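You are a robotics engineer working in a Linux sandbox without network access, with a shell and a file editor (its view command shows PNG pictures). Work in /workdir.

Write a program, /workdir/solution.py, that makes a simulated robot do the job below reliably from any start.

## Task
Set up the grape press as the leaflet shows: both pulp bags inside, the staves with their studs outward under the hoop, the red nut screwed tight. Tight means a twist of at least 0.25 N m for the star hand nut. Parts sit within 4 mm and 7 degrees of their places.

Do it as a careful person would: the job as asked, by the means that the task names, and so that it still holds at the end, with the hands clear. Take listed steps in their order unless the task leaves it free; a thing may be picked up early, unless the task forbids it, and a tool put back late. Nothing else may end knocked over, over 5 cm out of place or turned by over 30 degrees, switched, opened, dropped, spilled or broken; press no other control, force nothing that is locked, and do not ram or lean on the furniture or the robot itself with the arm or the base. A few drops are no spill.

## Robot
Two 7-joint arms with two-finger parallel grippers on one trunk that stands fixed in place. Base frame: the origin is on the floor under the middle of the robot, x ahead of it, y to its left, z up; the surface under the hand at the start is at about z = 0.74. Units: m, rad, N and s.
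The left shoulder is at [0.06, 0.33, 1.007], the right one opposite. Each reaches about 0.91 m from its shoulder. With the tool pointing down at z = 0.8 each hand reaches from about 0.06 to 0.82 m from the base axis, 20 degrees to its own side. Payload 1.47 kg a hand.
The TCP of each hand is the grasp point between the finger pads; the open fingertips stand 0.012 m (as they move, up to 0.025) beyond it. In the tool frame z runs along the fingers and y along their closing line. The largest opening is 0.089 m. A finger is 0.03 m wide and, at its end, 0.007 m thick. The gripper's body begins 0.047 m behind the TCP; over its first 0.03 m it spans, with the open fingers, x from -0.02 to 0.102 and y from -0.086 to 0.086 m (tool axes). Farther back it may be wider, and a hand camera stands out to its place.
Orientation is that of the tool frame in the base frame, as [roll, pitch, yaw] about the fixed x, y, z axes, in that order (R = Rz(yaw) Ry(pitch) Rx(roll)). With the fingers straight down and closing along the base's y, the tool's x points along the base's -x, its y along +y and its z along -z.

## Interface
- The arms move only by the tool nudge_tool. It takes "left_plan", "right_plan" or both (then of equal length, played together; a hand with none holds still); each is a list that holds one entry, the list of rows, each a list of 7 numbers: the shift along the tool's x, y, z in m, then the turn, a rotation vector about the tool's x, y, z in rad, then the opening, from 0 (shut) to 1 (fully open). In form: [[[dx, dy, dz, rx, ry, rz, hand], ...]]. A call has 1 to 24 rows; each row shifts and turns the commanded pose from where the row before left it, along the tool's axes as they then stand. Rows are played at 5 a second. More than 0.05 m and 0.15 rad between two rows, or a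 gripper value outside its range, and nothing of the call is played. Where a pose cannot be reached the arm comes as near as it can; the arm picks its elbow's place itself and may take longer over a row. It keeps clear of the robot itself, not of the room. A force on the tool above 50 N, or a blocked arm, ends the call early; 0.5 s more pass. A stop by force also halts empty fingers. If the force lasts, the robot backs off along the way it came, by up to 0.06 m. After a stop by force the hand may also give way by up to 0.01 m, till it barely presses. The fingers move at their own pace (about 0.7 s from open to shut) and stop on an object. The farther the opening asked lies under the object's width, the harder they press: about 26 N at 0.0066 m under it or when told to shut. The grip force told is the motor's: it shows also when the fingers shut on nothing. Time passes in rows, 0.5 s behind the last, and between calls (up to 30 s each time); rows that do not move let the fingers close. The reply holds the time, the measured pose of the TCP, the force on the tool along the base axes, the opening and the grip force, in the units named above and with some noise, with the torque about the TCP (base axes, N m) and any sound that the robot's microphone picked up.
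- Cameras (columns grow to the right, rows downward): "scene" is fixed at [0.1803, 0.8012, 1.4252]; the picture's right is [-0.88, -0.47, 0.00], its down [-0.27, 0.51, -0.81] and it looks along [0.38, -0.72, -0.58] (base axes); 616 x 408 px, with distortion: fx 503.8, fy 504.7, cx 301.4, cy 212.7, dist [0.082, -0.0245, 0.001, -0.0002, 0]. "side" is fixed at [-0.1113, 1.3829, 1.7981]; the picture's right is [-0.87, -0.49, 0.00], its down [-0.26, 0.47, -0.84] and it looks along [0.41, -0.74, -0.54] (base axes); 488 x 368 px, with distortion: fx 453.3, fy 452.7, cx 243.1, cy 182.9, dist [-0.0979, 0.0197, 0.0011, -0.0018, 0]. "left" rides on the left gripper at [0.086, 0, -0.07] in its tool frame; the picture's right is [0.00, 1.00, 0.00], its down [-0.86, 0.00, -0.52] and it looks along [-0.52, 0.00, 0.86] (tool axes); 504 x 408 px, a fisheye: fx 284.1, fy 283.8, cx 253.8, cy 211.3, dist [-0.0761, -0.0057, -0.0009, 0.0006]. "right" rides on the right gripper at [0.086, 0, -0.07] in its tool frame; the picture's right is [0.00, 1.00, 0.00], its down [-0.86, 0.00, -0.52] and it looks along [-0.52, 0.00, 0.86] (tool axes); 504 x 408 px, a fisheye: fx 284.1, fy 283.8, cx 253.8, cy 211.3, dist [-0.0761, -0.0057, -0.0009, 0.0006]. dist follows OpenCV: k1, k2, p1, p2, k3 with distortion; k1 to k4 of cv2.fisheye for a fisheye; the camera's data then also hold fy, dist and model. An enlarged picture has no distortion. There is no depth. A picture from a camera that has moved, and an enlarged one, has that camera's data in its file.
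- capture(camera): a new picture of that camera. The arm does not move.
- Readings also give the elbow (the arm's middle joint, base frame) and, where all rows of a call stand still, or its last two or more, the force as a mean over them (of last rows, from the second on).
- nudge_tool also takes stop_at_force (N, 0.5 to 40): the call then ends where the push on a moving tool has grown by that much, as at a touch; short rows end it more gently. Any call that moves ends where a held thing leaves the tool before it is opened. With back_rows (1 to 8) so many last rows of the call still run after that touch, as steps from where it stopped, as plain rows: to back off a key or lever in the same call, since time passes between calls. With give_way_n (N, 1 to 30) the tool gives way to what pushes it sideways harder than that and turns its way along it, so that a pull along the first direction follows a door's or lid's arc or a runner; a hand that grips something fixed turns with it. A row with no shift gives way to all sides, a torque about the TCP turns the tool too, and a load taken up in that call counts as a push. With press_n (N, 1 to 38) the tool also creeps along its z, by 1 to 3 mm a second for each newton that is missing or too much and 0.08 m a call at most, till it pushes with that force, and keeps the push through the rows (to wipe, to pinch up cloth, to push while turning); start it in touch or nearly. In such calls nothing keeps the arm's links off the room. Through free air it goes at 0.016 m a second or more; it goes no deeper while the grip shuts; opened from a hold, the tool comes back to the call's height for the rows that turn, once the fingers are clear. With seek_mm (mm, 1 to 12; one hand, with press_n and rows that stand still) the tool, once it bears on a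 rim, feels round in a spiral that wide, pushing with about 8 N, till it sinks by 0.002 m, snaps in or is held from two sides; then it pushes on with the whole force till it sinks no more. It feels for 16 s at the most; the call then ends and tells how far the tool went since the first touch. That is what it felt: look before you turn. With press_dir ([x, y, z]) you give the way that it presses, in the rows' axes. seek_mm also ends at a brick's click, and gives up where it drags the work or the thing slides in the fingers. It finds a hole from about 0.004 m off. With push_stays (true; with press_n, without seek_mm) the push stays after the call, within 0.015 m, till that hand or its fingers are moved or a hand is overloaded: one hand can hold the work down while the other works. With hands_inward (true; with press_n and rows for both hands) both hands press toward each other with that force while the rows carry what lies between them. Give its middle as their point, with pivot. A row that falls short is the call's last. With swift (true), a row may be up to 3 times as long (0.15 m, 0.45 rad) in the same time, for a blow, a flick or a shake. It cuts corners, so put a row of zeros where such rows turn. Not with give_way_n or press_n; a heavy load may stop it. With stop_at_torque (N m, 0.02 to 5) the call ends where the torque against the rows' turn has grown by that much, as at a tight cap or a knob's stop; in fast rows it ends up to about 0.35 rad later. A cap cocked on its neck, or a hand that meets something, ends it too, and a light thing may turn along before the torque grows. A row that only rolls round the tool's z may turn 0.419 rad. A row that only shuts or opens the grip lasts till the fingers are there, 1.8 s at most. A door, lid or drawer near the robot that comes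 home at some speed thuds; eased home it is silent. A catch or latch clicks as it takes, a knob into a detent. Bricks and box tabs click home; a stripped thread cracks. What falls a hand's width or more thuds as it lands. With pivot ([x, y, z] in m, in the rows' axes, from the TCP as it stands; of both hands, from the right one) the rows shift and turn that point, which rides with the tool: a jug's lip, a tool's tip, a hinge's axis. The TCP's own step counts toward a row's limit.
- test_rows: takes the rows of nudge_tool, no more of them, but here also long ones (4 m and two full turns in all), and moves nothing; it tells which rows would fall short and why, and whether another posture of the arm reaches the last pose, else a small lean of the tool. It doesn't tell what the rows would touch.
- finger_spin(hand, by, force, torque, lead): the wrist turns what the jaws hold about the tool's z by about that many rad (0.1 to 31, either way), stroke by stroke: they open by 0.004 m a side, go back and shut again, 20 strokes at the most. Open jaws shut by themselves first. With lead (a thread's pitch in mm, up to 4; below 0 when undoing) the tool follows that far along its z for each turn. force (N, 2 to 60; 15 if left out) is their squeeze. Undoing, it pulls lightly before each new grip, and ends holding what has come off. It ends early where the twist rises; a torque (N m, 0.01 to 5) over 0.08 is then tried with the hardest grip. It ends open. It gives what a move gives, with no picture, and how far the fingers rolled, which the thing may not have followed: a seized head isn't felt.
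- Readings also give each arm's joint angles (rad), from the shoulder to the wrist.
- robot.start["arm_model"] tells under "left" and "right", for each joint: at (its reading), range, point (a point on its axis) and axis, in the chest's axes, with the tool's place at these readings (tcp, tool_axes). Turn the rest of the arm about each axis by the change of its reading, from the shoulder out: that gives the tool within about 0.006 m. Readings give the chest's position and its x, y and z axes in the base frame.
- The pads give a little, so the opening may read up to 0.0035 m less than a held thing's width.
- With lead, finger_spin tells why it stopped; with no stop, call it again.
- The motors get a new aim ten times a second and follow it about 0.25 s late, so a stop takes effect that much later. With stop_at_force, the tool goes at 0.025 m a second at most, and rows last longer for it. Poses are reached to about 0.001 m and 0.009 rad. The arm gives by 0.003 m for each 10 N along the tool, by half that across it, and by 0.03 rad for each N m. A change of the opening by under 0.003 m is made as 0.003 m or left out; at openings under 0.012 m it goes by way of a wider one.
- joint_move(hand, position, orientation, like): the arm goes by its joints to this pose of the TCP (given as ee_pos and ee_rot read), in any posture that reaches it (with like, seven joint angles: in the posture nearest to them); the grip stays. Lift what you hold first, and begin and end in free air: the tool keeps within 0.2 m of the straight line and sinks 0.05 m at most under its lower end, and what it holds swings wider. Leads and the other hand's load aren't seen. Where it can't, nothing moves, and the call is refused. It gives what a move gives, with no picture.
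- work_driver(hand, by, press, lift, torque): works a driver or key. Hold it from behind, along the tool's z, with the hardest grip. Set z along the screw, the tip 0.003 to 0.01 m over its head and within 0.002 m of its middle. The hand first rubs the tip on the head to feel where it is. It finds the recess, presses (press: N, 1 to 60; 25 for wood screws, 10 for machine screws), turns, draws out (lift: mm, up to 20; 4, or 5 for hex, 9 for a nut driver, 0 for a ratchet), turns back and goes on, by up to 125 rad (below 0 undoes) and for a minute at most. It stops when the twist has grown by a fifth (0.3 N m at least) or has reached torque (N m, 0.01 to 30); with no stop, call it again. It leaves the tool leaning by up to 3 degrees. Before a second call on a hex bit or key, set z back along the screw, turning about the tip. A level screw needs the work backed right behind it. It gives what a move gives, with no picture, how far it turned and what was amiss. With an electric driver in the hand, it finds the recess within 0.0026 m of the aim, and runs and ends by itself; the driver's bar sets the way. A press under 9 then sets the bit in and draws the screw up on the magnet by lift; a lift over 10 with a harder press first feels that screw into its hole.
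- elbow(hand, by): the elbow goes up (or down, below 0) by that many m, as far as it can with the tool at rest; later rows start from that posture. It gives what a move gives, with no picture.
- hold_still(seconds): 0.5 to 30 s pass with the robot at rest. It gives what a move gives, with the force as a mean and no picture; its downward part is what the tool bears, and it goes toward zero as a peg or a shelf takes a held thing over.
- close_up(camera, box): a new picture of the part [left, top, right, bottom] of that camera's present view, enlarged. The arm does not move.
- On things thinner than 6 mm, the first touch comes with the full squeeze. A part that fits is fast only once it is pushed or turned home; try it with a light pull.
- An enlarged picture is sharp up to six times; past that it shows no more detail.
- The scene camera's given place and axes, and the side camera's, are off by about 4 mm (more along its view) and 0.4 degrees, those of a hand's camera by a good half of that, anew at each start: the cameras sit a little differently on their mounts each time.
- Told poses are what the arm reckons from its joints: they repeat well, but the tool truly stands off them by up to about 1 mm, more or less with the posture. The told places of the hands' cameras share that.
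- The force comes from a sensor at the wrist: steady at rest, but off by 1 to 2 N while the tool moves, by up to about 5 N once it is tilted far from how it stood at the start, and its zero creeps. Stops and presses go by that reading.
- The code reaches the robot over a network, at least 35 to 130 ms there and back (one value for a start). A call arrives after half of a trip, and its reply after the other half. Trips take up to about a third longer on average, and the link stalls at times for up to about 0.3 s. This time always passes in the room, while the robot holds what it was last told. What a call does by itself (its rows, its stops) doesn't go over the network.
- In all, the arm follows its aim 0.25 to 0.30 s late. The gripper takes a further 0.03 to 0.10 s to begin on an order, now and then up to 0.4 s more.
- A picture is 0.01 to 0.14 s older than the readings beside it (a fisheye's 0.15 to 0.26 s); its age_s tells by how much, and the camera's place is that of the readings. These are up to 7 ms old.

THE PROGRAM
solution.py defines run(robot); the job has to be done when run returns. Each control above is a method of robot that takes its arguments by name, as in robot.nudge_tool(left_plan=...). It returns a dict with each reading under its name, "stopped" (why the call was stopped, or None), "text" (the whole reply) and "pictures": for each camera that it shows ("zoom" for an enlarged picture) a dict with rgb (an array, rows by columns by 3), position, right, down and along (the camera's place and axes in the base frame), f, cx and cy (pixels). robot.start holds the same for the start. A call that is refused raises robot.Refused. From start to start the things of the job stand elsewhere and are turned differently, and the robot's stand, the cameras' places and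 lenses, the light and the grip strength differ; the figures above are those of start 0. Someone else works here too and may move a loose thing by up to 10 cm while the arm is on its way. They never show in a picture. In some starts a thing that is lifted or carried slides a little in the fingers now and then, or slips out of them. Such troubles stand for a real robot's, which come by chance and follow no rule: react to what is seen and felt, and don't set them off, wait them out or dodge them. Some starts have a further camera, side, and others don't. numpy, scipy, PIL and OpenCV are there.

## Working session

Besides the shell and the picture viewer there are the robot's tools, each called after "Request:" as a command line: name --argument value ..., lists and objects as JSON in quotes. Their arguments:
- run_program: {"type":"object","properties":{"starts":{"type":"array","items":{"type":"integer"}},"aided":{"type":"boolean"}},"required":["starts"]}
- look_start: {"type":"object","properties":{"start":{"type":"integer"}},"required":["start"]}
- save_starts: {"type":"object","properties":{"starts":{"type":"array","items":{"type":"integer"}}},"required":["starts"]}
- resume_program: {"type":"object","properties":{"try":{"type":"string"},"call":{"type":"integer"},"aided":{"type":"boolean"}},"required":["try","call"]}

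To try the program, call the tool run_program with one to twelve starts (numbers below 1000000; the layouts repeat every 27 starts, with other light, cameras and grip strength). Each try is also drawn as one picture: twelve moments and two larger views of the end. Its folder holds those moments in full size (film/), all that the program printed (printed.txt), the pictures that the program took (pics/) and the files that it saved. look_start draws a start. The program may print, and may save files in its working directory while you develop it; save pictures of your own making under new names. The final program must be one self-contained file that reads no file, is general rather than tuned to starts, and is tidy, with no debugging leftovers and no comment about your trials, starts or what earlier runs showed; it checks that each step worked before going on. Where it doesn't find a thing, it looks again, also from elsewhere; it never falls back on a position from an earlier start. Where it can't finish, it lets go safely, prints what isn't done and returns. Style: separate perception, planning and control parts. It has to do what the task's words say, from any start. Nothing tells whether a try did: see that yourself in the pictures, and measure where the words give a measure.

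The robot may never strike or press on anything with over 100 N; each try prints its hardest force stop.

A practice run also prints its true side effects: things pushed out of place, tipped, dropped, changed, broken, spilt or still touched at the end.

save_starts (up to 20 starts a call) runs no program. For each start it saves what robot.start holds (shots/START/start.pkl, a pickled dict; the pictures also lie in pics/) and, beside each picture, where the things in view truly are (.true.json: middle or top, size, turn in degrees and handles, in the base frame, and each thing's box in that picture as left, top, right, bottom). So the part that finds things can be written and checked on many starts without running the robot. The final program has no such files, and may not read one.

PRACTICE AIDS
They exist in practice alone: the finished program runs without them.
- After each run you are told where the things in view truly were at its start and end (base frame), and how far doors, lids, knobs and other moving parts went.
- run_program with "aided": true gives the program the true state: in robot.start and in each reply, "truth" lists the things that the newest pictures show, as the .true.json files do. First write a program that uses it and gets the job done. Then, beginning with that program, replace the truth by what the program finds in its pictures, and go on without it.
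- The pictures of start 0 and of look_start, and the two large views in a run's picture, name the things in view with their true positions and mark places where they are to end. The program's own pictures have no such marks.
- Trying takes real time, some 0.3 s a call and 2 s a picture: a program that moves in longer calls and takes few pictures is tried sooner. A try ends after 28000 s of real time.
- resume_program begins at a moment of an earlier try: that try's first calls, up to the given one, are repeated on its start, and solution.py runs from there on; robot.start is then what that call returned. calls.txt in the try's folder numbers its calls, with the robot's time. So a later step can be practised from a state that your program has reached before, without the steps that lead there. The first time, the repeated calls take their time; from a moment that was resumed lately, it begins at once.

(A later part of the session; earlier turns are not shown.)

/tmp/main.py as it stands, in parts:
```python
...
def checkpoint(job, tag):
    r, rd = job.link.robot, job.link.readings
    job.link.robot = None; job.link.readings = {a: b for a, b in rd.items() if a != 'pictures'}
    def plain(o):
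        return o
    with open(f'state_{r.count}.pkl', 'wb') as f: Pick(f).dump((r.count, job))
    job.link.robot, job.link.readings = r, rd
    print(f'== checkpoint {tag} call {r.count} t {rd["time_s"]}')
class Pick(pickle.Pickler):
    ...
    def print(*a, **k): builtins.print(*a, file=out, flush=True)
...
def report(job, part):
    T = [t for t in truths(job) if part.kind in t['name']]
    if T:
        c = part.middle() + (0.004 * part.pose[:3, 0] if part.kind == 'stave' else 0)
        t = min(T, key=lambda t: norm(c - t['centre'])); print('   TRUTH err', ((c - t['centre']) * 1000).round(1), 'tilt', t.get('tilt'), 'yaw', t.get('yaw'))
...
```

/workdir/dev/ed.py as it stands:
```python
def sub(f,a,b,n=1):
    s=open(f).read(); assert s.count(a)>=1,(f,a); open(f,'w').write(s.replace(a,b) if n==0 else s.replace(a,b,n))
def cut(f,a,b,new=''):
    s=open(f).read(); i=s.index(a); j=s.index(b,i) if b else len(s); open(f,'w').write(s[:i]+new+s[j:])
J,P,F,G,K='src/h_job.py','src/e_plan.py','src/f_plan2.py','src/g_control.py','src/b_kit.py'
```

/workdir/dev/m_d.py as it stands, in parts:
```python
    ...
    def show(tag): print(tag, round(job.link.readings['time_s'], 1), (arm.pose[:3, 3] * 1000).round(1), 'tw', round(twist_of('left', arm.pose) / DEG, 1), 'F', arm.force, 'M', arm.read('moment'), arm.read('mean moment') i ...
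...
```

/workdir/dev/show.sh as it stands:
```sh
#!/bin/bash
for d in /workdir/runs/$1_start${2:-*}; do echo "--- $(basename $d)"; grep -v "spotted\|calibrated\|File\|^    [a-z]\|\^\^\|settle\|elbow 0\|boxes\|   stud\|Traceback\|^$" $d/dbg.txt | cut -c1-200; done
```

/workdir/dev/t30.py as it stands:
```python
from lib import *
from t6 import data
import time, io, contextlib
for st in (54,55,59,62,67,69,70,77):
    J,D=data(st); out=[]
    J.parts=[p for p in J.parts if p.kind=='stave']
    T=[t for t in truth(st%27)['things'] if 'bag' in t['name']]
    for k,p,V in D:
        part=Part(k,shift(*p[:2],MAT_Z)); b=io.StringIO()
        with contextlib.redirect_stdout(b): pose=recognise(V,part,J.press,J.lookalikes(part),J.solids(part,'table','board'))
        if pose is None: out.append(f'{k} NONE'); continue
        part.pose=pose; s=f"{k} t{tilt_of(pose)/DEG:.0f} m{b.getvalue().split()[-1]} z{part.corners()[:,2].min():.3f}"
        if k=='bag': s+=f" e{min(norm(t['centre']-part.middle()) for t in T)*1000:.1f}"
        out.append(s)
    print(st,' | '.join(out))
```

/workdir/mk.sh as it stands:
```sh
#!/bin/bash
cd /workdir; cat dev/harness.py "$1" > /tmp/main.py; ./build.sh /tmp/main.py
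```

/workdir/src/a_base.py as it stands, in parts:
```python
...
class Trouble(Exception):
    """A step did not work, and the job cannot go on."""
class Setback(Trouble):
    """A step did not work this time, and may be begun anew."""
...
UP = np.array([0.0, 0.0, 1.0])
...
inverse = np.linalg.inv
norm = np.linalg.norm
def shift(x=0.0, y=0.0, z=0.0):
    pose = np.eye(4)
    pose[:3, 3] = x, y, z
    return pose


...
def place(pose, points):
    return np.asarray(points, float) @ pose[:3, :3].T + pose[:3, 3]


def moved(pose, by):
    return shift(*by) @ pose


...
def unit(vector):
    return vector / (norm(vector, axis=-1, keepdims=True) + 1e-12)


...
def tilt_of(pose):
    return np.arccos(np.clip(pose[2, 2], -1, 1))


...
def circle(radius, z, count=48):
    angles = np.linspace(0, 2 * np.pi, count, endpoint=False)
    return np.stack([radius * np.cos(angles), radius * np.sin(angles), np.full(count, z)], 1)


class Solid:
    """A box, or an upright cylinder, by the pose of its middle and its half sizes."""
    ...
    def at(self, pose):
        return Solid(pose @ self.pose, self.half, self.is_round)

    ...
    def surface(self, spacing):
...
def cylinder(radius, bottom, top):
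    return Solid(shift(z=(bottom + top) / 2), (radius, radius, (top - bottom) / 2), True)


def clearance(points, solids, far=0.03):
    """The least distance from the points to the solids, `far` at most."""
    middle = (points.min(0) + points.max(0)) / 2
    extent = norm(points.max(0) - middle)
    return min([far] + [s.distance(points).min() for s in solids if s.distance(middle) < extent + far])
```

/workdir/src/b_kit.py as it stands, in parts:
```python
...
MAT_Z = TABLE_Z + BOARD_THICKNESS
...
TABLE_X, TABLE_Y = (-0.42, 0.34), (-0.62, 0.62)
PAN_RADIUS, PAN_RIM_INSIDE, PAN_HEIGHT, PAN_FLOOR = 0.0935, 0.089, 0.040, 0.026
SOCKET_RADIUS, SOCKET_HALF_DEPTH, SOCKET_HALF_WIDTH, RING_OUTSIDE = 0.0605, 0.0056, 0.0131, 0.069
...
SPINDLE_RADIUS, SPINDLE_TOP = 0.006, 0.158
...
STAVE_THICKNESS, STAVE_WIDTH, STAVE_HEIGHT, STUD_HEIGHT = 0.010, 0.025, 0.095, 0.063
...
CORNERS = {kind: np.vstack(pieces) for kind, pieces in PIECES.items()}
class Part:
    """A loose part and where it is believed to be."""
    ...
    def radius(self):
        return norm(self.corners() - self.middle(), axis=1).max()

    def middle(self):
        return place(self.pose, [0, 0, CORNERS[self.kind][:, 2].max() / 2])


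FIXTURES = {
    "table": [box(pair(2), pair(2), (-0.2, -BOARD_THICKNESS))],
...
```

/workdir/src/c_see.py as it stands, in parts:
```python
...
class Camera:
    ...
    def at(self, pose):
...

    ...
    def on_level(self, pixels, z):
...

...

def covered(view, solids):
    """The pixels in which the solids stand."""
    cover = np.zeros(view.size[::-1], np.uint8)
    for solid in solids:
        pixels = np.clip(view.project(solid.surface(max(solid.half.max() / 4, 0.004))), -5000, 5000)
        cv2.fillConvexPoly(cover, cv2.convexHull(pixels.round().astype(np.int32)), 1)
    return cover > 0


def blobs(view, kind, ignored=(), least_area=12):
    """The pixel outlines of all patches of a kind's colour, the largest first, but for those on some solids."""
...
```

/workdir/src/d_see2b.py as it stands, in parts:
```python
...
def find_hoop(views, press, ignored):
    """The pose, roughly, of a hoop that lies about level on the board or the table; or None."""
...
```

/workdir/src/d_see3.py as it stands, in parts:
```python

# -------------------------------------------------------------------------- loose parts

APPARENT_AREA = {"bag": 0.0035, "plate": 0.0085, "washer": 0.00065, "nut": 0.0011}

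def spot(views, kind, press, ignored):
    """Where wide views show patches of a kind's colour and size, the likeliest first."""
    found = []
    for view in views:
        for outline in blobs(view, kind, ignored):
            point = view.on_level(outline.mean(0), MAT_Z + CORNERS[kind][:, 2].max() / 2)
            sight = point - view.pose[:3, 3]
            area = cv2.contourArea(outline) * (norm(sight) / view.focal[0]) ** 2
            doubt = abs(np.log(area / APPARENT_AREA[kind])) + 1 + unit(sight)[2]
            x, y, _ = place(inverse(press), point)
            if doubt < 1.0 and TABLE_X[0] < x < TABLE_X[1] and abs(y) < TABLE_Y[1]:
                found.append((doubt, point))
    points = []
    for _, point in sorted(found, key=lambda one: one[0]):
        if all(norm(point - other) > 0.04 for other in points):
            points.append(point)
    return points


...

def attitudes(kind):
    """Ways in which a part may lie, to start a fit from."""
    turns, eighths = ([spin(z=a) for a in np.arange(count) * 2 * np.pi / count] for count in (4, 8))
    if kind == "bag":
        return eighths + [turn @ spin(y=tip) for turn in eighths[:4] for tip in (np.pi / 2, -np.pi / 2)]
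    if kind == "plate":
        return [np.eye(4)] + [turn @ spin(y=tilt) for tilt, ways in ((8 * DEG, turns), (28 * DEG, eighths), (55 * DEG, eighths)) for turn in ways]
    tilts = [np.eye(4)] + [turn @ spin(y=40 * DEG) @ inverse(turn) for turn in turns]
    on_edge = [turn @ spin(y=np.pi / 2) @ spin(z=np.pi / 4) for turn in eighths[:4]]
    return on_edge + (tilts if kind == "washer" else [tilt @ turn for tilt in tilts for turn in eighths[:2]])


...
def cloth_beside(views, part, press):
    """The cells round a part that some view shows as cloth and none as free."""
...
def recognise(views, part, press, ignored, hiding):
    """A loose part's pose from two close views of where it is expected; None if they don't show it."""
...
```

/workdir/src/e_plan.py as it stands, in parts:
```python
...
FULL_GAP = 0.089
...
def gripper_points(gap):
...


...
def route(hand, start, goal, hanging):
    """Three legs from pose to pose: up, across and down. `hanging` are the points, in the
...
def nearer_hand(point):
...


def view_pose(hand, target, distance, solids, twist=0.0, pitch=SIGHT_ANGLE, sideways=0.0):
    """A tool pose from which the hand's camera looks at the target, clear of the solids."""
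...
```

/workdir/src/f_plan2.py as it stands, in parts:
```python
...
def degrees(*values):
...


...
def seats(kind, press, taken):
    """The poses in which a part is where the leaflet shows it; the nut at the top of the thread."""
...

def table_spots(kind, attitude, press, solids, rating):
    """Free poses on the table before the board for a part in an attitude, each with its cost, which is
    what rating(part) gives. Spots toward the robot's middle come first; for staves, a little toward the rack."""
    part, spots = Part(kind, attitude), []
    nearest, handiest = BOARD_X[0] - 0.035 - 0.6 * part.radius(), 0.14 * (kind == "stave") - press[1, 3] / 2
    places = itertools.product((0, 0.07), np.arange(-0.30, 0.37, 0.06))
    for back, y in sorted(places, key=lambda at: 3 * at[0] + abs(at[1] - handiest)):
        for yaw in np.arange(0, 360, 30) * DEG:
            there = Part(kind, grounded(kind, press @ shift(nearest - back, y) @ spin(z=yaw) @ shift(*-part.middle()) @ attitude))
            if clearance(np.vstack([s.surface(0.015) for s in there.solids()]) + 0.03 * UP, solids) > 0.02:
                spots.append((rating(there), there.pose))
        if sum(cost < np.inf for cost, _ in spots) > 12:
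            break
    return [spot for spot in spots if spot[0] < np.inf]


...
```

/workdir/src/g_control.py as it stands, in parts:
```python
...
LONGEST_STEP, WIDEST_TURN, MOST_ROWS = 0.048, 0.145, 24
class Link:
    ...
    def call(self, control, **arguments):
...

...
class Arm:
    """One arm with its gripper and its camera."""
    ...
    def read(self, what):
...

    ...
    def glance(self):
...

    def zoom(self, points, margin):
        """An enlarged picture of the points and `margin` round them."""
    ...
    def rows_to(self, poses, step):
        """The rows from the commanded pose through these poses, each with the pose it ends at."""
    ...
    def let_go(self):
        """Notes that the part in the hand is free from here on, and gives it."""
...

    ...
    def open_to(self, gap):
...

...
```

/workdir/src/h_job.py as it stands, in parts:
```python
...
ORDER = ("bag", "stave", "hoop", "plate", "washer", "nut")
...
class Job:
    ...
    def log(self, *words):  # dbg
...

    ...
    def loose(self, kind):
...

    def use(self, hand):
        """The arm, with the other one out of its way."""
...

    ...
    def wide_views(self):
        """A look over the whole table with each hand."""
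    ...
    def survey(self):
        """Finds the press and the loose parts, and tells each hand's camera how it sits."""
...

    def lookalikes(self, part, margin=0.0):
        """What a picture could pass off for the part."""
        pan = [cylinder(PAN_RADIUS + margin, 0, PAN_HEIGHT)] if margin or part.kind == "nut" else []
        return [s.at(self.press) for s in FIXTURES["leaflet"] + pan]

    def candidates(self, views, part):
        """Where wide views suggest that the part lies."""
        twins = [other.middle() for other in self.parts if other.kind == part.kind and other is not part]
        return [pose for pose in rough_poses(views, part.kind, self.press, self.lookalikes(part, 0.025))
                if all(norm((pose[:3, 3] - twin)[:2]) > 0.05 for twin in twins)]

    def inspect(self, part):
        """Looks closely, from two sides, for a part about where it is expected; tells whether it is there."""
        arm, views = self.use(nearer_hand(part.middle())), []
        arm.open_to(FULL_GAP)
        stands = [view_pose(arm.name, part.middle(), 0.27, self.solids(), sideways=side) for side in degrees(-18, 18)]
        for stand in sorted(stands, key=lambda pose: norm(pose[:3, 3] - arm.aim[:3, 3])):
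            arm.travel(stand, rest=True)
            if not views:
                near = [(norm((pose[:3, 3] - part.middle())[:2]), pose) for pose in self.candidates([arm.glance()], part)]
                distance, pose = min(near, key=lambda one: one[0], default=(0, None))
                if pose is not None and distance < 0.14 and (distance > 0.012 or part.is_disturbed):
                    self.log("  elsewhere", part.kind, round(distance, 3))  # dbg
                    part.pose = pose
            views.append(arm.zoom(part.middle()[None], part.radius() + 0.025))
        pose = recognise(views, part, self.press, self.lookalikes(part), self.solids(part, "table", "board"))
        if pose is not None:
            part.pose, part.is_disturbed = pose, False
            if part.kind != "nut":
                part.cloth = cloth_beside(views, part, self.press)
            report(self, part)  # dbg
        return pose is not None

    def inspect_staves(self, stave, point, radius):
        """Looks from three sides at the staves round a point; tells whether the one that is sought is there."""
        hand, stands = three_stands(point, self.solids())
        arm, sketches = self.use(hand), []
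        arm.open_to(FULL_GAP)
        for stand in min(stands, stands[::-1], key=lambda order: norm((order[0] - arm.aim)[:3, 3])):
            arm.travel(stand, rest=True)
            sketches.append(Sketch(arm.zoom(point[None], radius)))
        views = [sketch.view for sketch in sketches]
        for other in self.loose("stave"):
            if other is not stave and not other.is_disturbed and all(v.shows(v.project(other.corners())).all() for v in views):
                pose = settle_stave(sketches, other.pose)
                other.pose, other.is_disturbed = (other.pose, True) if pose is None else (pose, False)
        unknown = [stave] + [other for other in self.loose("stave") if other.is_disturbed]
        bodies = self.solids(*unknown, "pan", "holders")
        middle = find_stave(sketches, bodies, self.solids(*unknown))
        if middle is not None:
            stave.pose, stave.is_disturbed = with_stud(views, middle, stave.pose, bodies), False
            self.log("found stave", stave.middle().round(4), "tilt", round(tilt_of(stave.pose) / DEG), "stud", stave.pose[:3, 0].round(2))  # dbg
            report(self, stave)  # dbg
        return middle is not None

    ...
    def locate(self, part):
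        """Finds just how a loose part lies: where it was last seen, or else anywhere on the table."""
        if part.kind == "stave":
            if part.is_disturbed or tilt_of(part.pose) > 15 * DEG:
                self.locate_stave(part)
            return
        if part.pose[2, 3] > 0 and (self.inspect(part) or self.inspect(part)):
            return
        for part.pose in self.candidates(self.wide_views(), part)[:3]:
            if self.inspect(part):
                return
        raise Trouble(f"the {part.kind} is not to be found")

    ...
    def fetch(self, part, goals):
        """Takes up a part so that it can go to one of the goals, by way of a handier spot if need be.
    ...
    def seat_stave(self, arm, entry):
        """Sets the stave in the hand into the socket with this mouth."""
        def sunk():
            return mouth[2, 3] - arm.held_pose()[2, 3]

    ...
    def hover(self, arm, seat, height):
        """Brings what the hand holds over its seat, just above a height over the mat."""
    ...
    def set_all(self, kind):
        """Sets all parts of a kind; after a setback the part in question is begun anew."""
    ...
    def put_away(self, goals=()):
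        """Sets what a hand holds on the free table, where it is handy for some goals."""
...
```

```bash
cd /workdir; python3 - <<'E'
exec(open('dev/ed.py').read())
D='src/d_see3.py'; C='src/c_see.py'; A='src/a_base.py'
sub(A,'''        return Solid(pose @ self.pose, self.half, self.is_round)''','''        return type(self)(pose @ self.pose, self.half, self.is_round)''')
sub(C,'''def covered(view, solids):
    """The pixels in which the solids stand."""''','''class Screen(Solid):
    """Stands before other solids and hides them."""


def covered(view, solids):
    """The pixels in which the solids show."""''')
sub(C,'''pixels.round().astype(np.int32)), 1)
    return cover > 0''','''pixels.round().astype(np.int32)), int(not isinstance(solid, Screen)))
    return cover > 0''')
cut(D,'def spot(','def attitudes(','''def landing(view, pixel, height, supports):
    """The point on a pixel's line of sight that is a height above the mat, or above one of the supports."""
    points = np.linspace(view.pose[:3, 3], view.on_level(pixel, MAT_Z + height), 150)
    is_borne = np.any([s.distance(points - height * UP) < 0.003 for s in supports] + [np.arange(150) == 149], 0)
    return points[is_borne.argmax()]


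def spot(views, kind, press, ignored, supports):
    """Where wide views show patches of a kind's colour and size, the likeliest first."""
    found = []
    for view in views:
        for outline in blobs(view, kind, ignored):
            point = landing(view, outline.mean(0), CORNERS[kind][:, 2].max() / 2, supports)
            sight = point - view.pose[:3, 3]
            area = cv2.contourArea(outline) * (norm(sight) / view.focal[0]) ** 2
            doubt = abs(np.log(area / APPARENT_AREA[kind])) + 1 + unit(sight)[2]
            x, y, _ = place(inverse(press), point)
            if doubt < 1.0 and TABLE_X[0] < x < TABLE_X[1] and abs(y) < TABLE_Y[1]:
                found.append((doubt, point))
    points = []
    for _, point in sorted(found, key=lambda one: one[0]):
        if all(norm(point - other) > 0.04 for other in points):
            points.append(point)
    return points


def rough_poses(views, kind, press, ignored, supports):
    """Where a part of this kind may lie, by wide views, the likeliest first."""
    if kind == "hoop":
        return [pose for pose in [find_hoop(views, press, ignored)] if pose is not None]
    return [shift(*point - CORNERS[kind][:, 2].max() / 2 * UP) for point in spot(views, kind, press, ignored, supports)]


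''')
cut(J,'    def lookalikes(','    def inspect_staves(','''    def lookalikes(self, part, margin=0.0):
        """What a picture could pass off for the part."""
        solids = list(FIXTURES["leaflet"])
        if margin or part.kind == "nut":
            solids.append(cylinder(PAN_RADIUS + margin, 0, PAN_HEIGHT))
        if part.kind == "nut" and self.filled and not margin:
            solids.append(Screen(BASKET.pose, BASKET.half, True))
        return [s.at(self.press) for s in solids]

    def candidates(self, views, part, refuted=()):
        """Where wide views suggest that the part lies, but for the points where it was sought in vain.
        One that has fallen may lie on the press, too."""
        poses = rough_poses(views, part.kind, self.press, self.lookalikes(part, 0.025), [])
        if part.is_disturbed:
            supports = [s.at(self.press) for s in FIXTURES["pan"]] + [s for p in self.parts if p.is_placed for s in p.solids()]
            on_press = rough_poses(views, part.kind, self.press, self.lookalikes(part), supports)
            poses = on_press + [pose for pose in poses if all(norm((pose - other)[:3, 3]) > 0.03 for other in on_press)]
        twins = [other.middle() for other in self.parts if other.kind == part.kind and other is not part]
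        return [pose for pose in poses if all(norm((pose[:3, 3] - twin)[:2]) > 0.04 for twin in twins)
                and all(norm((pose[:3, 3] - point)[:2]) > 0.02 for point in refuted)]

    def inspect(self, part, refuted):
        """Looks closely, from two sides, for a part about where it is expected; tells whether it is there."""
        arm, views = self.use(nearer_hand(part.middle())), []
        arm.open_to(FULL_GAP)
        stands = [view_pose(arm.name, part.middle(), 0.27, self.solids(), sideways=side) for side in degrees(-18, 18)]
        for stand in sorted(stands, key=lambda pose: norm(pose[:3, 3] - arm.aim[:3, 3])):
            arm.travel(stand, rest=True)
            if not views:
                near = [(norm((pose[:3, 3] - part.middle())[:2]), pose) for pose in self.candidates([arm.glance()], part, refuted)]
                distance, pose = min(near, key=lambda one: one[0], default=(np.inf, None))
                if distance < 0.14 and (distance > 0.012 or part.is_disturbed):
                    self.log("  elsewhere", part.kind, round(distance, 3), pose[:3, 3].round(3))  # dbg
                    part.pose = pose
                elif any(norm(part.middle() - point) < 0.02 for point in refuted):
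                    return False
            views.append(arm.zoom(part.middle()[None], part.radius() + 0.025))
        pose = recognise(views, part, self.press, self.lookalikes(part), self.solids(part, "table", "board"))
        if pose is not None:
            part.pose, part.is_disturbed = pose, False
            if part.kind != "nut":
                part.cloth = cloth_beside(views, part, self.press)
            report(self, part)  # dbg
        return pose is not None

''')
cut(J,'''        if part.pose[2, 3] > 0 and (self.inspect''','''    # ------------------------------------------------------------''','''        refuted = []
        for part.pose in self.likely_places(part, refuted):
            if self.inspect(part, refuted) or self.inspect(part, refuted):
                return
            refuted.append(part.middle())
            part.is_disturbed = True
        raise Trouble(f"the {part.kind} is not to be found")

    def likely_places(self, part, refuted):
        """Where to look for a part, one pose after another: under where it was last seen, wherever wide views
        suggest, and round the press, which may hide it."""
        if part.pose[2, 3] > 0:
            yield from 2 * [sunk(part, self.solids(part))]
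        yield from self.candidates(self.wide_views(), part, refuted)[:3]
        for point in [SPINDLE_TOP * UP, *circle(PAN_RADIUS + 0.04, 0, 4)]:
            yield sunk(Part(part.kind, self.press @ shift(*point)), self.solids(part, "spindle"))

''')
sub(F,'''def table_spots(''','''def sunk(part, solids):
    """The pose in which a part first touches one of the solids if it sinks straight down."""
    body = np.vstack([solid.surface(0.008) for solid in part.solids()])
    drop = next((drop for drop in np.arange(0, 0.4, 0.005) if clearance(body - drop * UP, solids) < 0.006), 0.0)
    return moved(part.pose, -drop * UP)


def table_spots(''')
sub(K,'''FIXTURES = {''','''BASKET = cylinder(SOCKET_RADIUS + 0.004, PAN_HEIGHT + 0.02, PAN_FLOOR + STAVE_HEIGHT)

FIXTURES = {''')
sub(J,'''        def sunk():
            return mouth''','''        def depth():
            return mouth''')
s=open(J).read(); s=s.replace('sunk()','depth()'); open(J,'w').write(s)
E
cat > dev/m_k.py <<'E'
# stress test: deliberate drops on the way; the nut is not screwed
RNG = np.random.default_rng(0)
PLAN = {}
_take, _travel = Job.take, Arm.travel
def take(self, part, way):
    ok = _take(self, part, way)
    arm = self.arms[way.hand]
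    arm.doom = ok and PLAN[part.kind] > 0 and RNG.random() < (0.4 if part.kind == 'stave' else 0.9)
    arm.job = None
    return ok
def travel(self, goal, rest=False):
    if self.held is not None and getattr(self, 'doom', False):
        self.doom = False; kind = self.held.kind; PLAN[kind] -= 1
        hanging = np.vstack([gripper_points(self.gap), place(inverse(self.grasp), CORNERS[kind])])
        up, across, down = route(self.name, self.aim, goal, hanging)
        path = up + up[-1:] + across + across[-1:]
        k = len(up) + 1 + int(RNG.uniform(0.15, 1.0) * (len(across) + 1))
        rows = self.rows_to(path[:k + 2], LONGEST_STEP)[:72]
        for row, _ in rows[max(len(rows) - 3, 0):]: row[6] = min((self.gap + 0.02) / FULL_GAP, 1)
        while rows:
            now, rows = rows[:24][-24:], rows[24:]
            self.link.call("nudge_tool", **{f"{self.name}_plan": [[row for row, _ in now]]})
        self.aim = self.pose; self.open_to(self.gap)
        part = self.let_go(); print("DROP", kind, part.pose[:3, 3].round(3))
        self.link.call("hold_still", seconds=1.0); self.link.call("capture", camera="scene")
        raise Setback("dropped " + kind)
    return _travel(self, goal, rest)
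Job.take, Arm.travel = take, travel
def screw_on(self):
    nut, = self.loose("nut")
    arm, start = self.fetch(nut, seats("nut", self.press, []))
    self.hover(arm, start, SPINDLE_TOP); nut.is_placed = True
Job.screw_on = screw_on
def main(robot):
    global RNG
    job = Job(robot); job.survey(); checkpoint(job, 'survey')
    RNG = np.random.default_rng(int(job.press[1, 3] * 1e6) % 100000)
    PLAN.update(bag=3, stave=5, hoop=2, plate=2, washer=3, nut=3)
    for kind in ORDER:
        for _ in range(3):
            try: job.set_all(kind); break
            except (Trouble, robot.Refused) as e:
                job.log("TROUBLE", repr(e)); checkpoint(job, 'trouble'); robot.capture(camera='scene')
                try: job.put_away()
                except Trouble: return
                bad = next((p for p in job.loose(kind) if p.is_disturbed or tilt_of(p.pose) > 0.2), job.loose(kind)[0])
                bad.is_placed = True
        checkpoint(job, kind)
    print("END")
E
./mk.sh dev/m_k.py; cd dev; python3 t30.py | head -3
```

```text
Traceback (most recent call last):
  File "/workdir/dev/t30.py", line 10, in <module>
    with contextlib.redirect_stdout(b): pose=recognise(V,part,J.press,J.lookalikes(part),J.solids(part,'table','board'))
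                                                                      ~~~~~~~~~~~~^^^^^^
  File "/workdir/src/h_job.py", line 91, in lookalikes
    if part.kind == "nut" and self.filled and not margin:
                              ^^^^^^^^^^^
AttributeError: 'Job' object has no attribute 'filled'
```

```bash
cd /workdir/dev; sed -i "s/J,D=data(st); out=\[\]/J,D=data(st); out=[]; J.filled=set()/" t30.py; python3 t30.py | head -2; cd ..
```

```text
54 bag t0 m0.22 z0.753 e1.1 | bag t74 m0.31 z0.736 e3.8 | plate t0 m0.17 z0.752 | washer t0 m0.05 z0.754 | nut t32 m0.23 z0.742 | hoop t0 m0.59 z0.761
55 bag t13 m0.26 z0.742 e1.4 | bag t0 m0.26 z0.753 e1.5 | plate t0 m0.06 z0.752 | washer t43 m0.03 z0.740 | nut t0 m0.15 z0.751 | hoop t0 m0.4 z0.760
```

Request:
run_program --starts '[101,104,70]'

```text
start 101: the program ran to its end; ended at 2719 s after 1057 calls; force stops 0; side effects: must collar was dropped, not set down; must disc was dropped, not set down; must nut was dropped, not set down; must hoop was dropped, not set down; must bag was dropped, not set down; picture: runs/035_start101/film.png
truly, at the start (base frame, m): grape press pan middle [0.641, -0.073, 0.831], turned -89.0 degrees; grape pulp bag middle [0.823, 0.302, 0.779], turned -104.0 degrees; grape pulp bag middle [0.807, 0.046, 0.779], turned -95.0 degrees; press stave middle [0.569, 0.247, 0.799], turned -89.0 degrees; press stave middle [0.57, 0.192, 0.799], turned -89.0 degrees; press stave middle [0.57, 0.137, 0.799], turned -89.0 degrees; press stave middle [0.571, 0.082, 0.799], turned -89.0 degrees; press stave middle [0.624, 0.247, 0.799], turned -89.0 degrees; press stave middle [0.625, 0.192, 0.799], turned -89.0 degrees; press stave middle [0.625, 0.137, 0.799],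 turned -89.0 degrees; press stave middle [0.626, 0.082, 0.799], turned -89.0 degrees; press stave middle [0.679, 0.248, 0.799], turned -89.0 degrees; press stave middle [0.68, 0.193, 0.799], turned -89.0 degrees; press stave middle [0.68, 0.138, 0.799], turned -89.0 degrees; press stave middle [0.681, 0.083, 0.799], turned -89.0 degrees; press hoop middle [0.62, -0.313, 0.778], turned -89.0 degrees
truly, at the end (base frame, m): grape press pan middle [0.642, -0.073, 0.831], turned -89.0 degrees; grape pulp bag middle [0.682, -0.072, 0.805], turned 91.0 degrees; grape pulp bag middle [0.623, -0.072, 0.805], turned 89.0 degrees; press stave middle [0.707, -0.04, 0.825], turned 121.0 degrees; press stave middle [0.684, -0.128, 0.825], turned 31.0 degrees; press stave middle [0.708, -0.104, 0.825], turned 61.0 degrees; press stave middle [0.716, -0.071, 0.825], turned 89.0 degrees; press stave middle [0.651, -0.008, 0.825], turned -179.0 degrees; press stave middle [0.608, 0.174, 0.761], turned 179.0 degrees; press stave middle [0.683, -0.017, 0.825], turned 150.0 degrees; press stave middle [0.693, 0.023, 0.761], turned -90.0 degrees; press stave middle [0.619, -0.018, 0.825], turned -149.0 degrees; press stave middle [0.597, -0.105, 0.825], turned -59.0 degrees; press stave middle [0.588, -0.074, 0.825], turned -89.0 degrees; press stave middle [0.596, -0.041, 0.825], turned -119.0 degrees; press hoop middle [0.651, -0.071, 0.862], turned -89.0 degrees
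== checkpoint nut call 1057 t 2719.2
END

start 104: the program ran to its end; ended at 5538 s after 1744 calls; force stops 1, the hardest at 50 N; side effects: must collar on the floor; must bag was dropped, not set down; must disc was dropped, not set down; must collar was dropped, not set down; must nut was dropped, not set down; must hoop was dropped, not set down; picture: runs/035_start104/film.png
truly, at the start (base frame, m): grape press pan middle [0.641, -0.013, 0.831], turned -90.0 degrees; grape pulp bag middle [0.856, 0.325, 0.776], turned 29.0 degrees; grape pulp bag middle [0.754, 0.173, 0.779], turned -122.0 degrees; press stave middle [0.572, 0.307, 0.799], turned -90.0 degrees; press stave middle [0.572, 0.252, 0.799], turned -90.0 degrees; press stave middle [0.572, 0.197, 0.799], turned -90.0 degrees; press stave middle [0.572, 0.142, 0.799], turned -90.0 degrees; press stave middle [0.627, 0.307, 0.799], turned -90.0 degrees; press stave middle [0.627, 0.252, 0.799], turned -90.0 degrees; press stave middle [0.627, 0.197, 0.799], turned -90.0 degrees; press stave middle [0.627, 0.142, 0.799], turned -90.0 degrees; press stave middle [0.682, 0.307, 0.799], turned -90.0 degrees; press stave middle [0.682, 0.252, 0.799], turned -90.0 degrees; press stave middle [0.682, 0.197, 0.799], turned -90.0 degrees; press stave middle [0.682, 0.142, 0.799], turned -90.0 degrees; press hoop middle [0.616, -0.253, 0.778], turned -90.0 degrees
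truly, at the end (base frame, m): grape press pan middle [0.641, -0.013, 0.831], turned -90.0 degrees; grape pulp bag middle [0.682, -0.013, 0.805], turned -90.0 degrees; grape pulp bag middle [0.622, -0.014, 0.805], turned 92.0 degrees; press stave middle [0.65, 0.05, 0.826], turned -180.0 degrees; press stave middle [0.706, 0.019, 0.825], turned 120.0 degrees; press stave middle [0.706, -0.044, 0.825], turned 60.0 degrees; press stave middle [0.597, 0.019, 0.826], turned -120.0 degrees; press stave middle [0.715, -0.013, 0.825], turned 90.0 degrees; press stave middle [0.588, -0.013, 0.826], turned -90.0 degrees; press stave middle [0.62, 0.197, 0.799], turned -90.0 degrees; press stave middle [0.683, 0.043, 0.826], turned 150.0 degrees; press stave middle [0.682, 0.307, 0.799], turned -90.0 degrees; press stave middle [0.816, 0.105, 0.761], turned -90.0 degrees; press stave middle [0.653, 0.229, 0.764], turned -171.0 degrees; press stave middle [0.684, -0.068, 0.825], turned 30.0 degrees; press hoop middle [0.653, -0.016, 0.862], turned -90.0 degrees
== checkpoint nut call 1744 t 5537.8
END

start 70: the program ran to its end; ended at 2349 s after 1121 calls; force stops 0; side effects: must bag was dropped, not set down; must disc was dropped, not set down; must nut was dropped, not set down; must hoop was dropped, not set down; picture: runs/035_start70/film.png
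truly, at the start (base frame, m): grape press pan middle [0.645, 0.13, 0.831], turned -90.0 degrees; grape pulp bag middle [0.819, 0.51, 0.779], turned -111.0 degrees; grape pulp bag middle [0.765, 0.296, 0.779], turned 169.0 degrees; press stave middle [0.576, 0.45, 0.799], turned -90.0 degrees; press stave middle [0.576, 0.395, 0.799], turned -90.0 degrees; press stave middle [0.576, 0.34, 0.799], turned -90.0 degrees; press stave middle [0.576, 0.285, 0.799], turned -90.0 degrees; press stave middle [0.631, 0.45, 0.799], turned -90.0 degrees; press stave middle [0.631, 0.395, 0.799], turned -90.0 degrees; press stave middle [0.631, 0.34, 0.799], turned -90.0 degrees; press stave middle [0.631, 0.285, 0.799], turned -90.0 degrees; press stave middle [0.686, 0.45, 0.799], turned -90.0 degrees; press stave middle [0.686, 0.395, 0.799], turned -90.0 degrees; press stave middle [0.686, 0.34, 0.799], turned -90.0 degrees; press stave middle [0.686, 0.285, 0.799], turned -90.0 degrees; press hoop middle [0.62, -0.11, 0.778], turned -90.0 degrees
truly, at the end (base frame, m): grape press pan middle [0.645, 0.13, 0.831], turned -90.0 degrees; grape pulp bag middle [0.685, 0.131, 0.805], turned -88.0 degrees; grape pulp bag middle [0.623, 0.128, 0.805], turned 93.0 degrees; press stave middle [0.71, 0.162, 0.825], turned 120.0 degrees; press stave middle [0.686, 0.185, 0.825], turned 150.0 degrees; press stave middle [0.687, 0.074, 0.825], turned 30.0 degrees; press stave middle [0.71, 0.098, 0.825], turned 60.0 degrees; press stave middle [0.654, 0.194, 0.825], turned 180.0 degrees; press stave middle [0.719, 0.13, 0.825], turned 90.0 degrees; press stave middle [0.591, 0.13, 0.825], turned -90.0 degrees; press stave middle [0.655, 0.066, 0.825], turned 0.0 degrees; press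 stave middle [0.599, 0.162, 0.825], turned -120.0 degrees; press stave middle [0.623, 0.185, 0.825], turned -150.0 degrees; press stave middle [0.623, 0.075, 0.825], turned -30.0 degrees; press stave middle [0.599, 0.098, 0.825], turned -60.0 degrees; press hoop middle [0.4, 0.347, 0.759], turned 153.0 degrees
== checkpoint nut call 1121 t 2348.4
END
```

```bash
cd /workdir; for s in 101 104 70; do echo "-- $s"; grep -h "^DROP\|TROUBLE\|slips\|Error\|^real\|checkpoint \(bag\|hoop\|plate\|washer\|nut\|stave call\)\|STOP" runs/035_start$s/dbg.txt | cut -c1-150; done
```

```text
-- 101
DROP bag [0.542 0.05  0.931]
DROP bag [ 0.466 -0.01   0.95 ]
DROP bag [ 0.479 -0.015  0.967]
== checkpoint bag call 170 t 398.0
DROP stave [ 0.646 -0.041  0.931]
DROP stave [0.643 0.034 0.935]
[1229s #423] TROUBLE Trouble('the stave lies where no hand can take it')
DROP stave [0.597 0.113 0.932]
DROP stave [ 0.601 -0.045  0.932]
DROP stave [0.566 0.053 0.932]
[1777s #592] TROUBLE Trouble('the stave lies where no hand can take it')
== checkpoint stave call 634 t 1891.0
DROP hoop [ 0.652 -0.07   0.929]
DROP hoop [ 0.465 -0.075  0.937]
== checkpoint hoop call 752 t 2131.1
DROP plate [ 0.699 -0.134  0.931]
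[2179s #775] TROUBLE Trouble('the plate lies where no hand can take it')
== checkpoint plate call 776 t 2178.8
DROP washer [ 0.694 -0.139  0.933]
[2357s #884] TROUBLE Trouble('the washer is not to be found')
== checkpoint washer call 885 t 2357.3
DROP nut [ 0.708 -0.26   0.938]
[2719s #1056] TROUBLE Trouble('the nut does not stay in the fingers')
== checkpoint nut call 1057 t 2719.2
real 6013 {'nudge_tool': 4293, 'joint_move': 16, 'hold_still': 57, 'capture': 191, 'close_up': 254, 'elbow': 75}
-- 104
DROP bag [0.616 0.117 0.934]
DROP bag [0.601 0.127 0.955]
DROP bag [ 0.464 -0.074  0.93 ]
== checkpoint bag call 466 t 1488.5
[1527s #481] TROUBLE Trouble('the stave lies where no hand can take it')
[2352s #697] TROUBLE Trouble('the stave does not stay in the fingers')
DROP stave [0.624 0.112 0.936]
DROP stave [0.618 0.048 0.933]
DROP stave [0.475 0.049 0.93 ]
DROP stave [ 0.733 -0.014  0.934]
DROP stave [0.717 0.022 0.932]
   STOP stopped in row 21 (left hand): the force on the tool passed its limit at 50 N (the readings are from after the stop); the commanded pose is no
[4447s #1253] TROUBLE Trouble('the stave does not stay in the fingers')
== checkpoint stave call 1254 t 4447.4
DROP hoop [ 0.63  -0.133  0.931]
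DROP hoop [ 0.653 -0.013  0.932]
== checkpoint hoop call 1327 t 4600.9
DROP plate [ 0.651 -0.013  0.931]
[4641s #1350] TROUBLE Trouble('the plate lies where no hand can take it')
== checkpoint plate call 1351 t 4641.2
DROP washer [ 0.584 -0.135  0.933]
[4799s #1439] TROUBLE Trouble('the washer is not to be found')
== checkpoint washer call 1440 t 4798.8
DROP nut [ 0.562 -0.124  0.933]
DROP nut [ 0.618 -0.001  0.93 ]
DROP nut [ 0.652 -0.013  0.932]
[5538s #1743] TROUBLE Trouble('the nut does not stay in the fingers')
== checkpoint nut call 1744 t 5537.8
real 12899 {'nudge_tool': 8376, 'joint_move': 47, 'hold_still': 64, 'capture': 186, 'close_up': 484, 'elbow': 337}
-- 70
DROP bag [0.502 0.094 0.932]
DROP bag [0.395 0.121 0.934]
DROP bag [0.611 0.132 0.932]
== checkpoint bag call 255 t 380.6
DROP stave [0.67  0.159 0.932]
DROP stave [0.541 0.124 0.953]
DROP stave [0.688 0.081 0.933]
DROP stave [0.599 0.111 0.957]
DROP stave [0.506 0.148 0.943]
== checkpoint stave call 621 t 1391.5
DROP hoop [0.648 0.091 0.932]
DROP hoop [0.441 0.07  0.932]
[1797s #780] TROUBLE Trouble('the hoop lies where no hand can take it')
== checkpoint hoop call 781 t 1797.1
DROP plate [0.677 0.099 0.932]
[1866s #807] TROUBLE Trouble('the plate lies where no hand can take it')
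== checkpoint plate call 808 t 1866.5
DROP washer [0.653 0.131 0.933]
[2017s #904] TROUBLE Trouble('the washer is not to be found')
== checkpoint washer call 905 t 2016.8
DROP nut [0.484 0.009 0.932]
DROP nut [0.439 0.078 0.932]
[2348s #1120] TROUBLE Trouble('the nut is not to be found')
== checkpoint nut call 1121 t 2348.4
real 4912 {'nudge_tool': 3569, 'joint_move': 68, 'hold_still': 53, 'capture': 177, 'close_up': 220, 'elbow': 148}
```

```bash
cd /workdir; f(){ dev/show.sh 035 $1 | grep -v "twins\|lowered\|checkpoint\|seen stave\|probe\|home\|elbow" | sed 's/np.float64//g' | cut -c1-140; }; f 101 > /tmp/101.txt; f 104 > /tmp/104.txt; f 70 > /tmp/70.txt; wc -l /tmp/{101,104,70}.txt; grep -n "DROP\|TROUBLE" /tmp/101.txt | cut -c1-40 | tr '\n' ';'; echo; awk '/DROP hoop/{p=1} p' /tmp/101.txt | grep -v "again\|grip" | head -70
```

```text
  323 /tmp/101.txt
  463 /tmp/104.txt
  248 /tmp/70.txt
 1034 total
6:DROP bag [0.542 0.05  0.931];14:DROP bag [ 0.466 -0.01   0.95 ];22:DROP bag [ 0.479 -0.015  0.967];84:DROP stave [ 0.646 -0.041  0.931];104:DROP stave [0.643 0.034 0.935];109:[1229s #423] TROUBLE Trouble('the st;113:DROP stave [0.597 0.113 0.932];138:DROP stave [ 0.601 -0.045  0.932];145:DROP stave [0.566 0.053 0.932];150:[1777s #592] TROUBLE Trouble('the st;189:DROP hoop [ 0.652 -0.07   0.929];196:DROP hoop [ 0.465 -0.075  0.937];217:DROP plate [ 0.699 -0.134  0.931];222:[2179s #775] TROUBLE Trouble('the pl;227:DROP washer [ 0.694 -0.139  0.933];234:[2357s #884] TROUBLE Trouble('the wa;240:DROP nut [ 0.708 -0.26   0.938];322:[2719s #1056] TROUBLE Trouble('the n;
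DROP hoop [ 0.652 -0.07   0.929]
[1995s #694] SETBACK dropped hoop
   recognise hoop [ 0.6446 -0.1047  0.8491] yaw -8.5 tilt 43.1 mis 0.82
   recognise hoop [ 0.6449 -0.104   0.8498] yaw 171.5 tilt 44.4 mis 0.81
[2017s #704] take hoop right cost 2.2 w 0.018 0.036 roll 0 lean [44, 0] to [ 0.438 -0.077  0.74 ] 0
DROP hoop [ 0.465 -0.075  0.937]
[2043s #712] SETBACK dropped hoop
[2046s #714]   elsewhere hoop 0.062 [ 0.523 -0.096  0.76 ]
   recognise hoop [ 0.5164 -0.0956  0.771 ] yaw -164.9 tilt 24.3 mis 0.44
[2064s #720]   elsewhere hoop 0.016 [ 0.525 -0.1    0.76 ]
   recognise hoop [ 0.5167 -0.0959  0.7712] yaw -165.0 tilt 24.2 mis 0.48
[2067s #723] take hoop right cost 0.5 w 0.018 0.036 roll 0 lean [14, 10] to [ 0.438 -0.077  0.74 ] 0
[2096s #730] put down [-0.0002  0.0002  0.001 ] [ 0.7  0.6 -0.7]
[2102s #734]   elsewhere hoop 0.007 [ 0.445 -0.077  0.76 ]
   recognise hoop [ 0.4387 -0.0771  0.7411] yaw 1.1 tilt 0.0 mis 0.48
[2106s #737] take hoop right cost 0.0 w 0.018 0.036 roll 0 lean [0, 0] to [ 0.653 -0.073  0.845] 0
   recognise plate [ 0.7698 -0.2309  0.7524] yaw 0.0 tilt 0.2 mis 0.07
[2138s #757] take plate right cost 0.2 w 0.042 0.063 roll 0 lean [8, 8] to [ 0.653 -0.073  0.833] 0
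DROP plate [ 0.699 -0.134  0.931]
[2160s #765] SETBACK dropped plate
[2163s #767]   elsewhere plate 0.071 [ 0.662 -0.073  0.834]
   recognise plate [ 0.6536 -0.0737  0.7898] yaw 60.2 tilt 0.8 mis 0.47
   recognise plate [ 0.6652 -0.0781  0.7945] yaw 0.6 tilt 15.0 mis 0.76
[2179s #775] TROUBLE Trouble('the plate lies where no hand can take it')
   recognise washer [ 0.8172 -0.3383  0.7521] yaw -2.1 tilt 0.0 mis 0.0
[2216s #781] take washer right cost 0.9 w 0.034 0.054 roll 0 lean [16, 16] to [ 0.653 -0.073  0.88 ] 0
DROP washer [ 0.694 -0.139  0.933]
[2232s #789] SETBACK dropped washer
[2234s #791]   elsewhere washer 0.066 [ 0.705 -0.204  0.752]
   recognise washer [ 0.7194 -0.1975  0.876 ] yaw -8.3 tilt 38.9 mis 1.68
[2240s #796]   elsewhere washer 0.003 [ 0.706 -0.207  0.752]
   recognise washer [ 0.7069 -0.2057  0.7584] yaw 29.6 tilt 21.8 mis 0.07
[2290s #838]   elsewhere washer 0.066 [ 0.677 -0.135  0.874]
[2357s #884] TROUBLE Trouble('the washer is not to be found')
   recognise nut [ 0.8573 -0.4129  0.7415] yaw -8.5 tilt 6.4 mis 0.24
[2365s #890] take nut right cost 4.3 w 0.0556 0.079 roll 0 lean [24, 30] to [ 0.479 -0.016  0.74 ] 0
   RESYNC [-3.3  0.7  5.9] [-0.    -0.011 -0.001] [-0.093  1.183 -0.01   0.82  -0.037  0.738  0.07 ]
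DROP nut [ 0.708 -0.26   0.938]
[2381s #898] SETBACK dropped nut
[2384s #900]   elsewhere nut 0.051 [ 0.717 -0.31   0.752]
   recognise nut [ 0.7154 -0.3101  0.7773] yaw 53.3 tilt 179.5 mis 0.19
[2387s #903] take nut right cost 7.4 w 0.041 0.062 roll 0 lean [37, 42] to [ 0.479 -0.004  0.765] 100
   missed [ 0.8 -0.3  4.9] [0.5 1.8 1.3]
[2405s #911]   elsewhere nut 0.001 [ 0.715 -0.311  0.752]
   recognise nut [ 0.7138 -0.3106  0.7769] yaw 53.5 tilt 179.9 mis 0.16
[2409s #914] take nut right cost 7.9 w 0.041 0.062 roll 0 lean [38, 43] to [0.478 0.031 0.765] 100
   missed [0.7 1.  5.4] [ 2.4 -0.1  1.1]
[2433s #923]   elsewhere nut 0.004 [ 0.717 -0.314  0.752]
   recognise nut [ 0.7158 -0.3128  0.7768] yaw 53.3 tilt 179.9 mis 0.18
[2437s #926] take nut right cost 7.9 w 0.041 0.062 roll 0 lean [38, 42] to [ 0.479 -0.004  0.765] 100
   missed [ 0.5 -1.1  4.9] [-1.9  1.  -0.4]
[2459s #935]   elsewhere nut 0.004 [ 0.717 -0.309  0.752]
   recognise nut [ 0.7165 -0.311   0.777 ] yaw 53.1 tilt 179.7 mis 0.21
[2463s #938] take nut right cost 8.1 w 0.041 0.062 roll 0 lean [38, 42] to [ 0.479 -0.004  0.765] 100
   missed [0.7 0.4 5. ] [ 2.5 -0.1  1.2]
[2487s #948]   elsewhere nut 0.005 [ 0.72  -0.314  0.752]
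   recognise nut [ 0.7186 -0.3137  0.7775] yaw 53.2 tilt 179.9 mis 0.19
[2491s #951] take nut right cost 11.5 w 0.041 0.062 roll 0 lean [37, 42] to [ 0.479 -0.004  0.765] 100
   missed [1.3 0.9 4.6] [0.4 1.7 1.1]
[2509s #959]   elsewhere nut 0.001 [ 0.719 -0.314  0.752]
   recognise nut [ 0.7176 -0.3131  0.7773] yaw 53.1 tilt 179.9 mis 0.16
[2513s #962] take nut right cost 11.8 w 0.041 0.062 roll 12 lean [39, 43] to [0.478 0.031 0.765] 100
   missed [1.8 0.4 4.2] [-1.9  0.3 -0.5]
[2538s #972]   elsewhere nut 0.004 [ 0.721 -0.31   0.752]
   recognise nut [ 0.7185 -0.3118  0.7772] yaw 48.6 tilt 179.9 mis 0.16
[2542s #975] take nut right cost 10.5 w 0.041 0.062 roll 12 lean [46, 35] to [ 0.49  -0.01   0.765] 100
[2554s #979]   elsewhere nut 0.083 [ 0.786 -0.359  0.752]
   recognise nut [ 0.7867 -0.3617  0.7771] yaw 48.7 tilt 179.5 mis 0.16
[2557s #982] take nut right cost 7.5 w 0.041 0.062 roll 0 lean [38, 42] to [ 0.479 -0.004  0.765] 100
   missed [1.6 0.3 5. ] [0.3 1.7 1.1]
```

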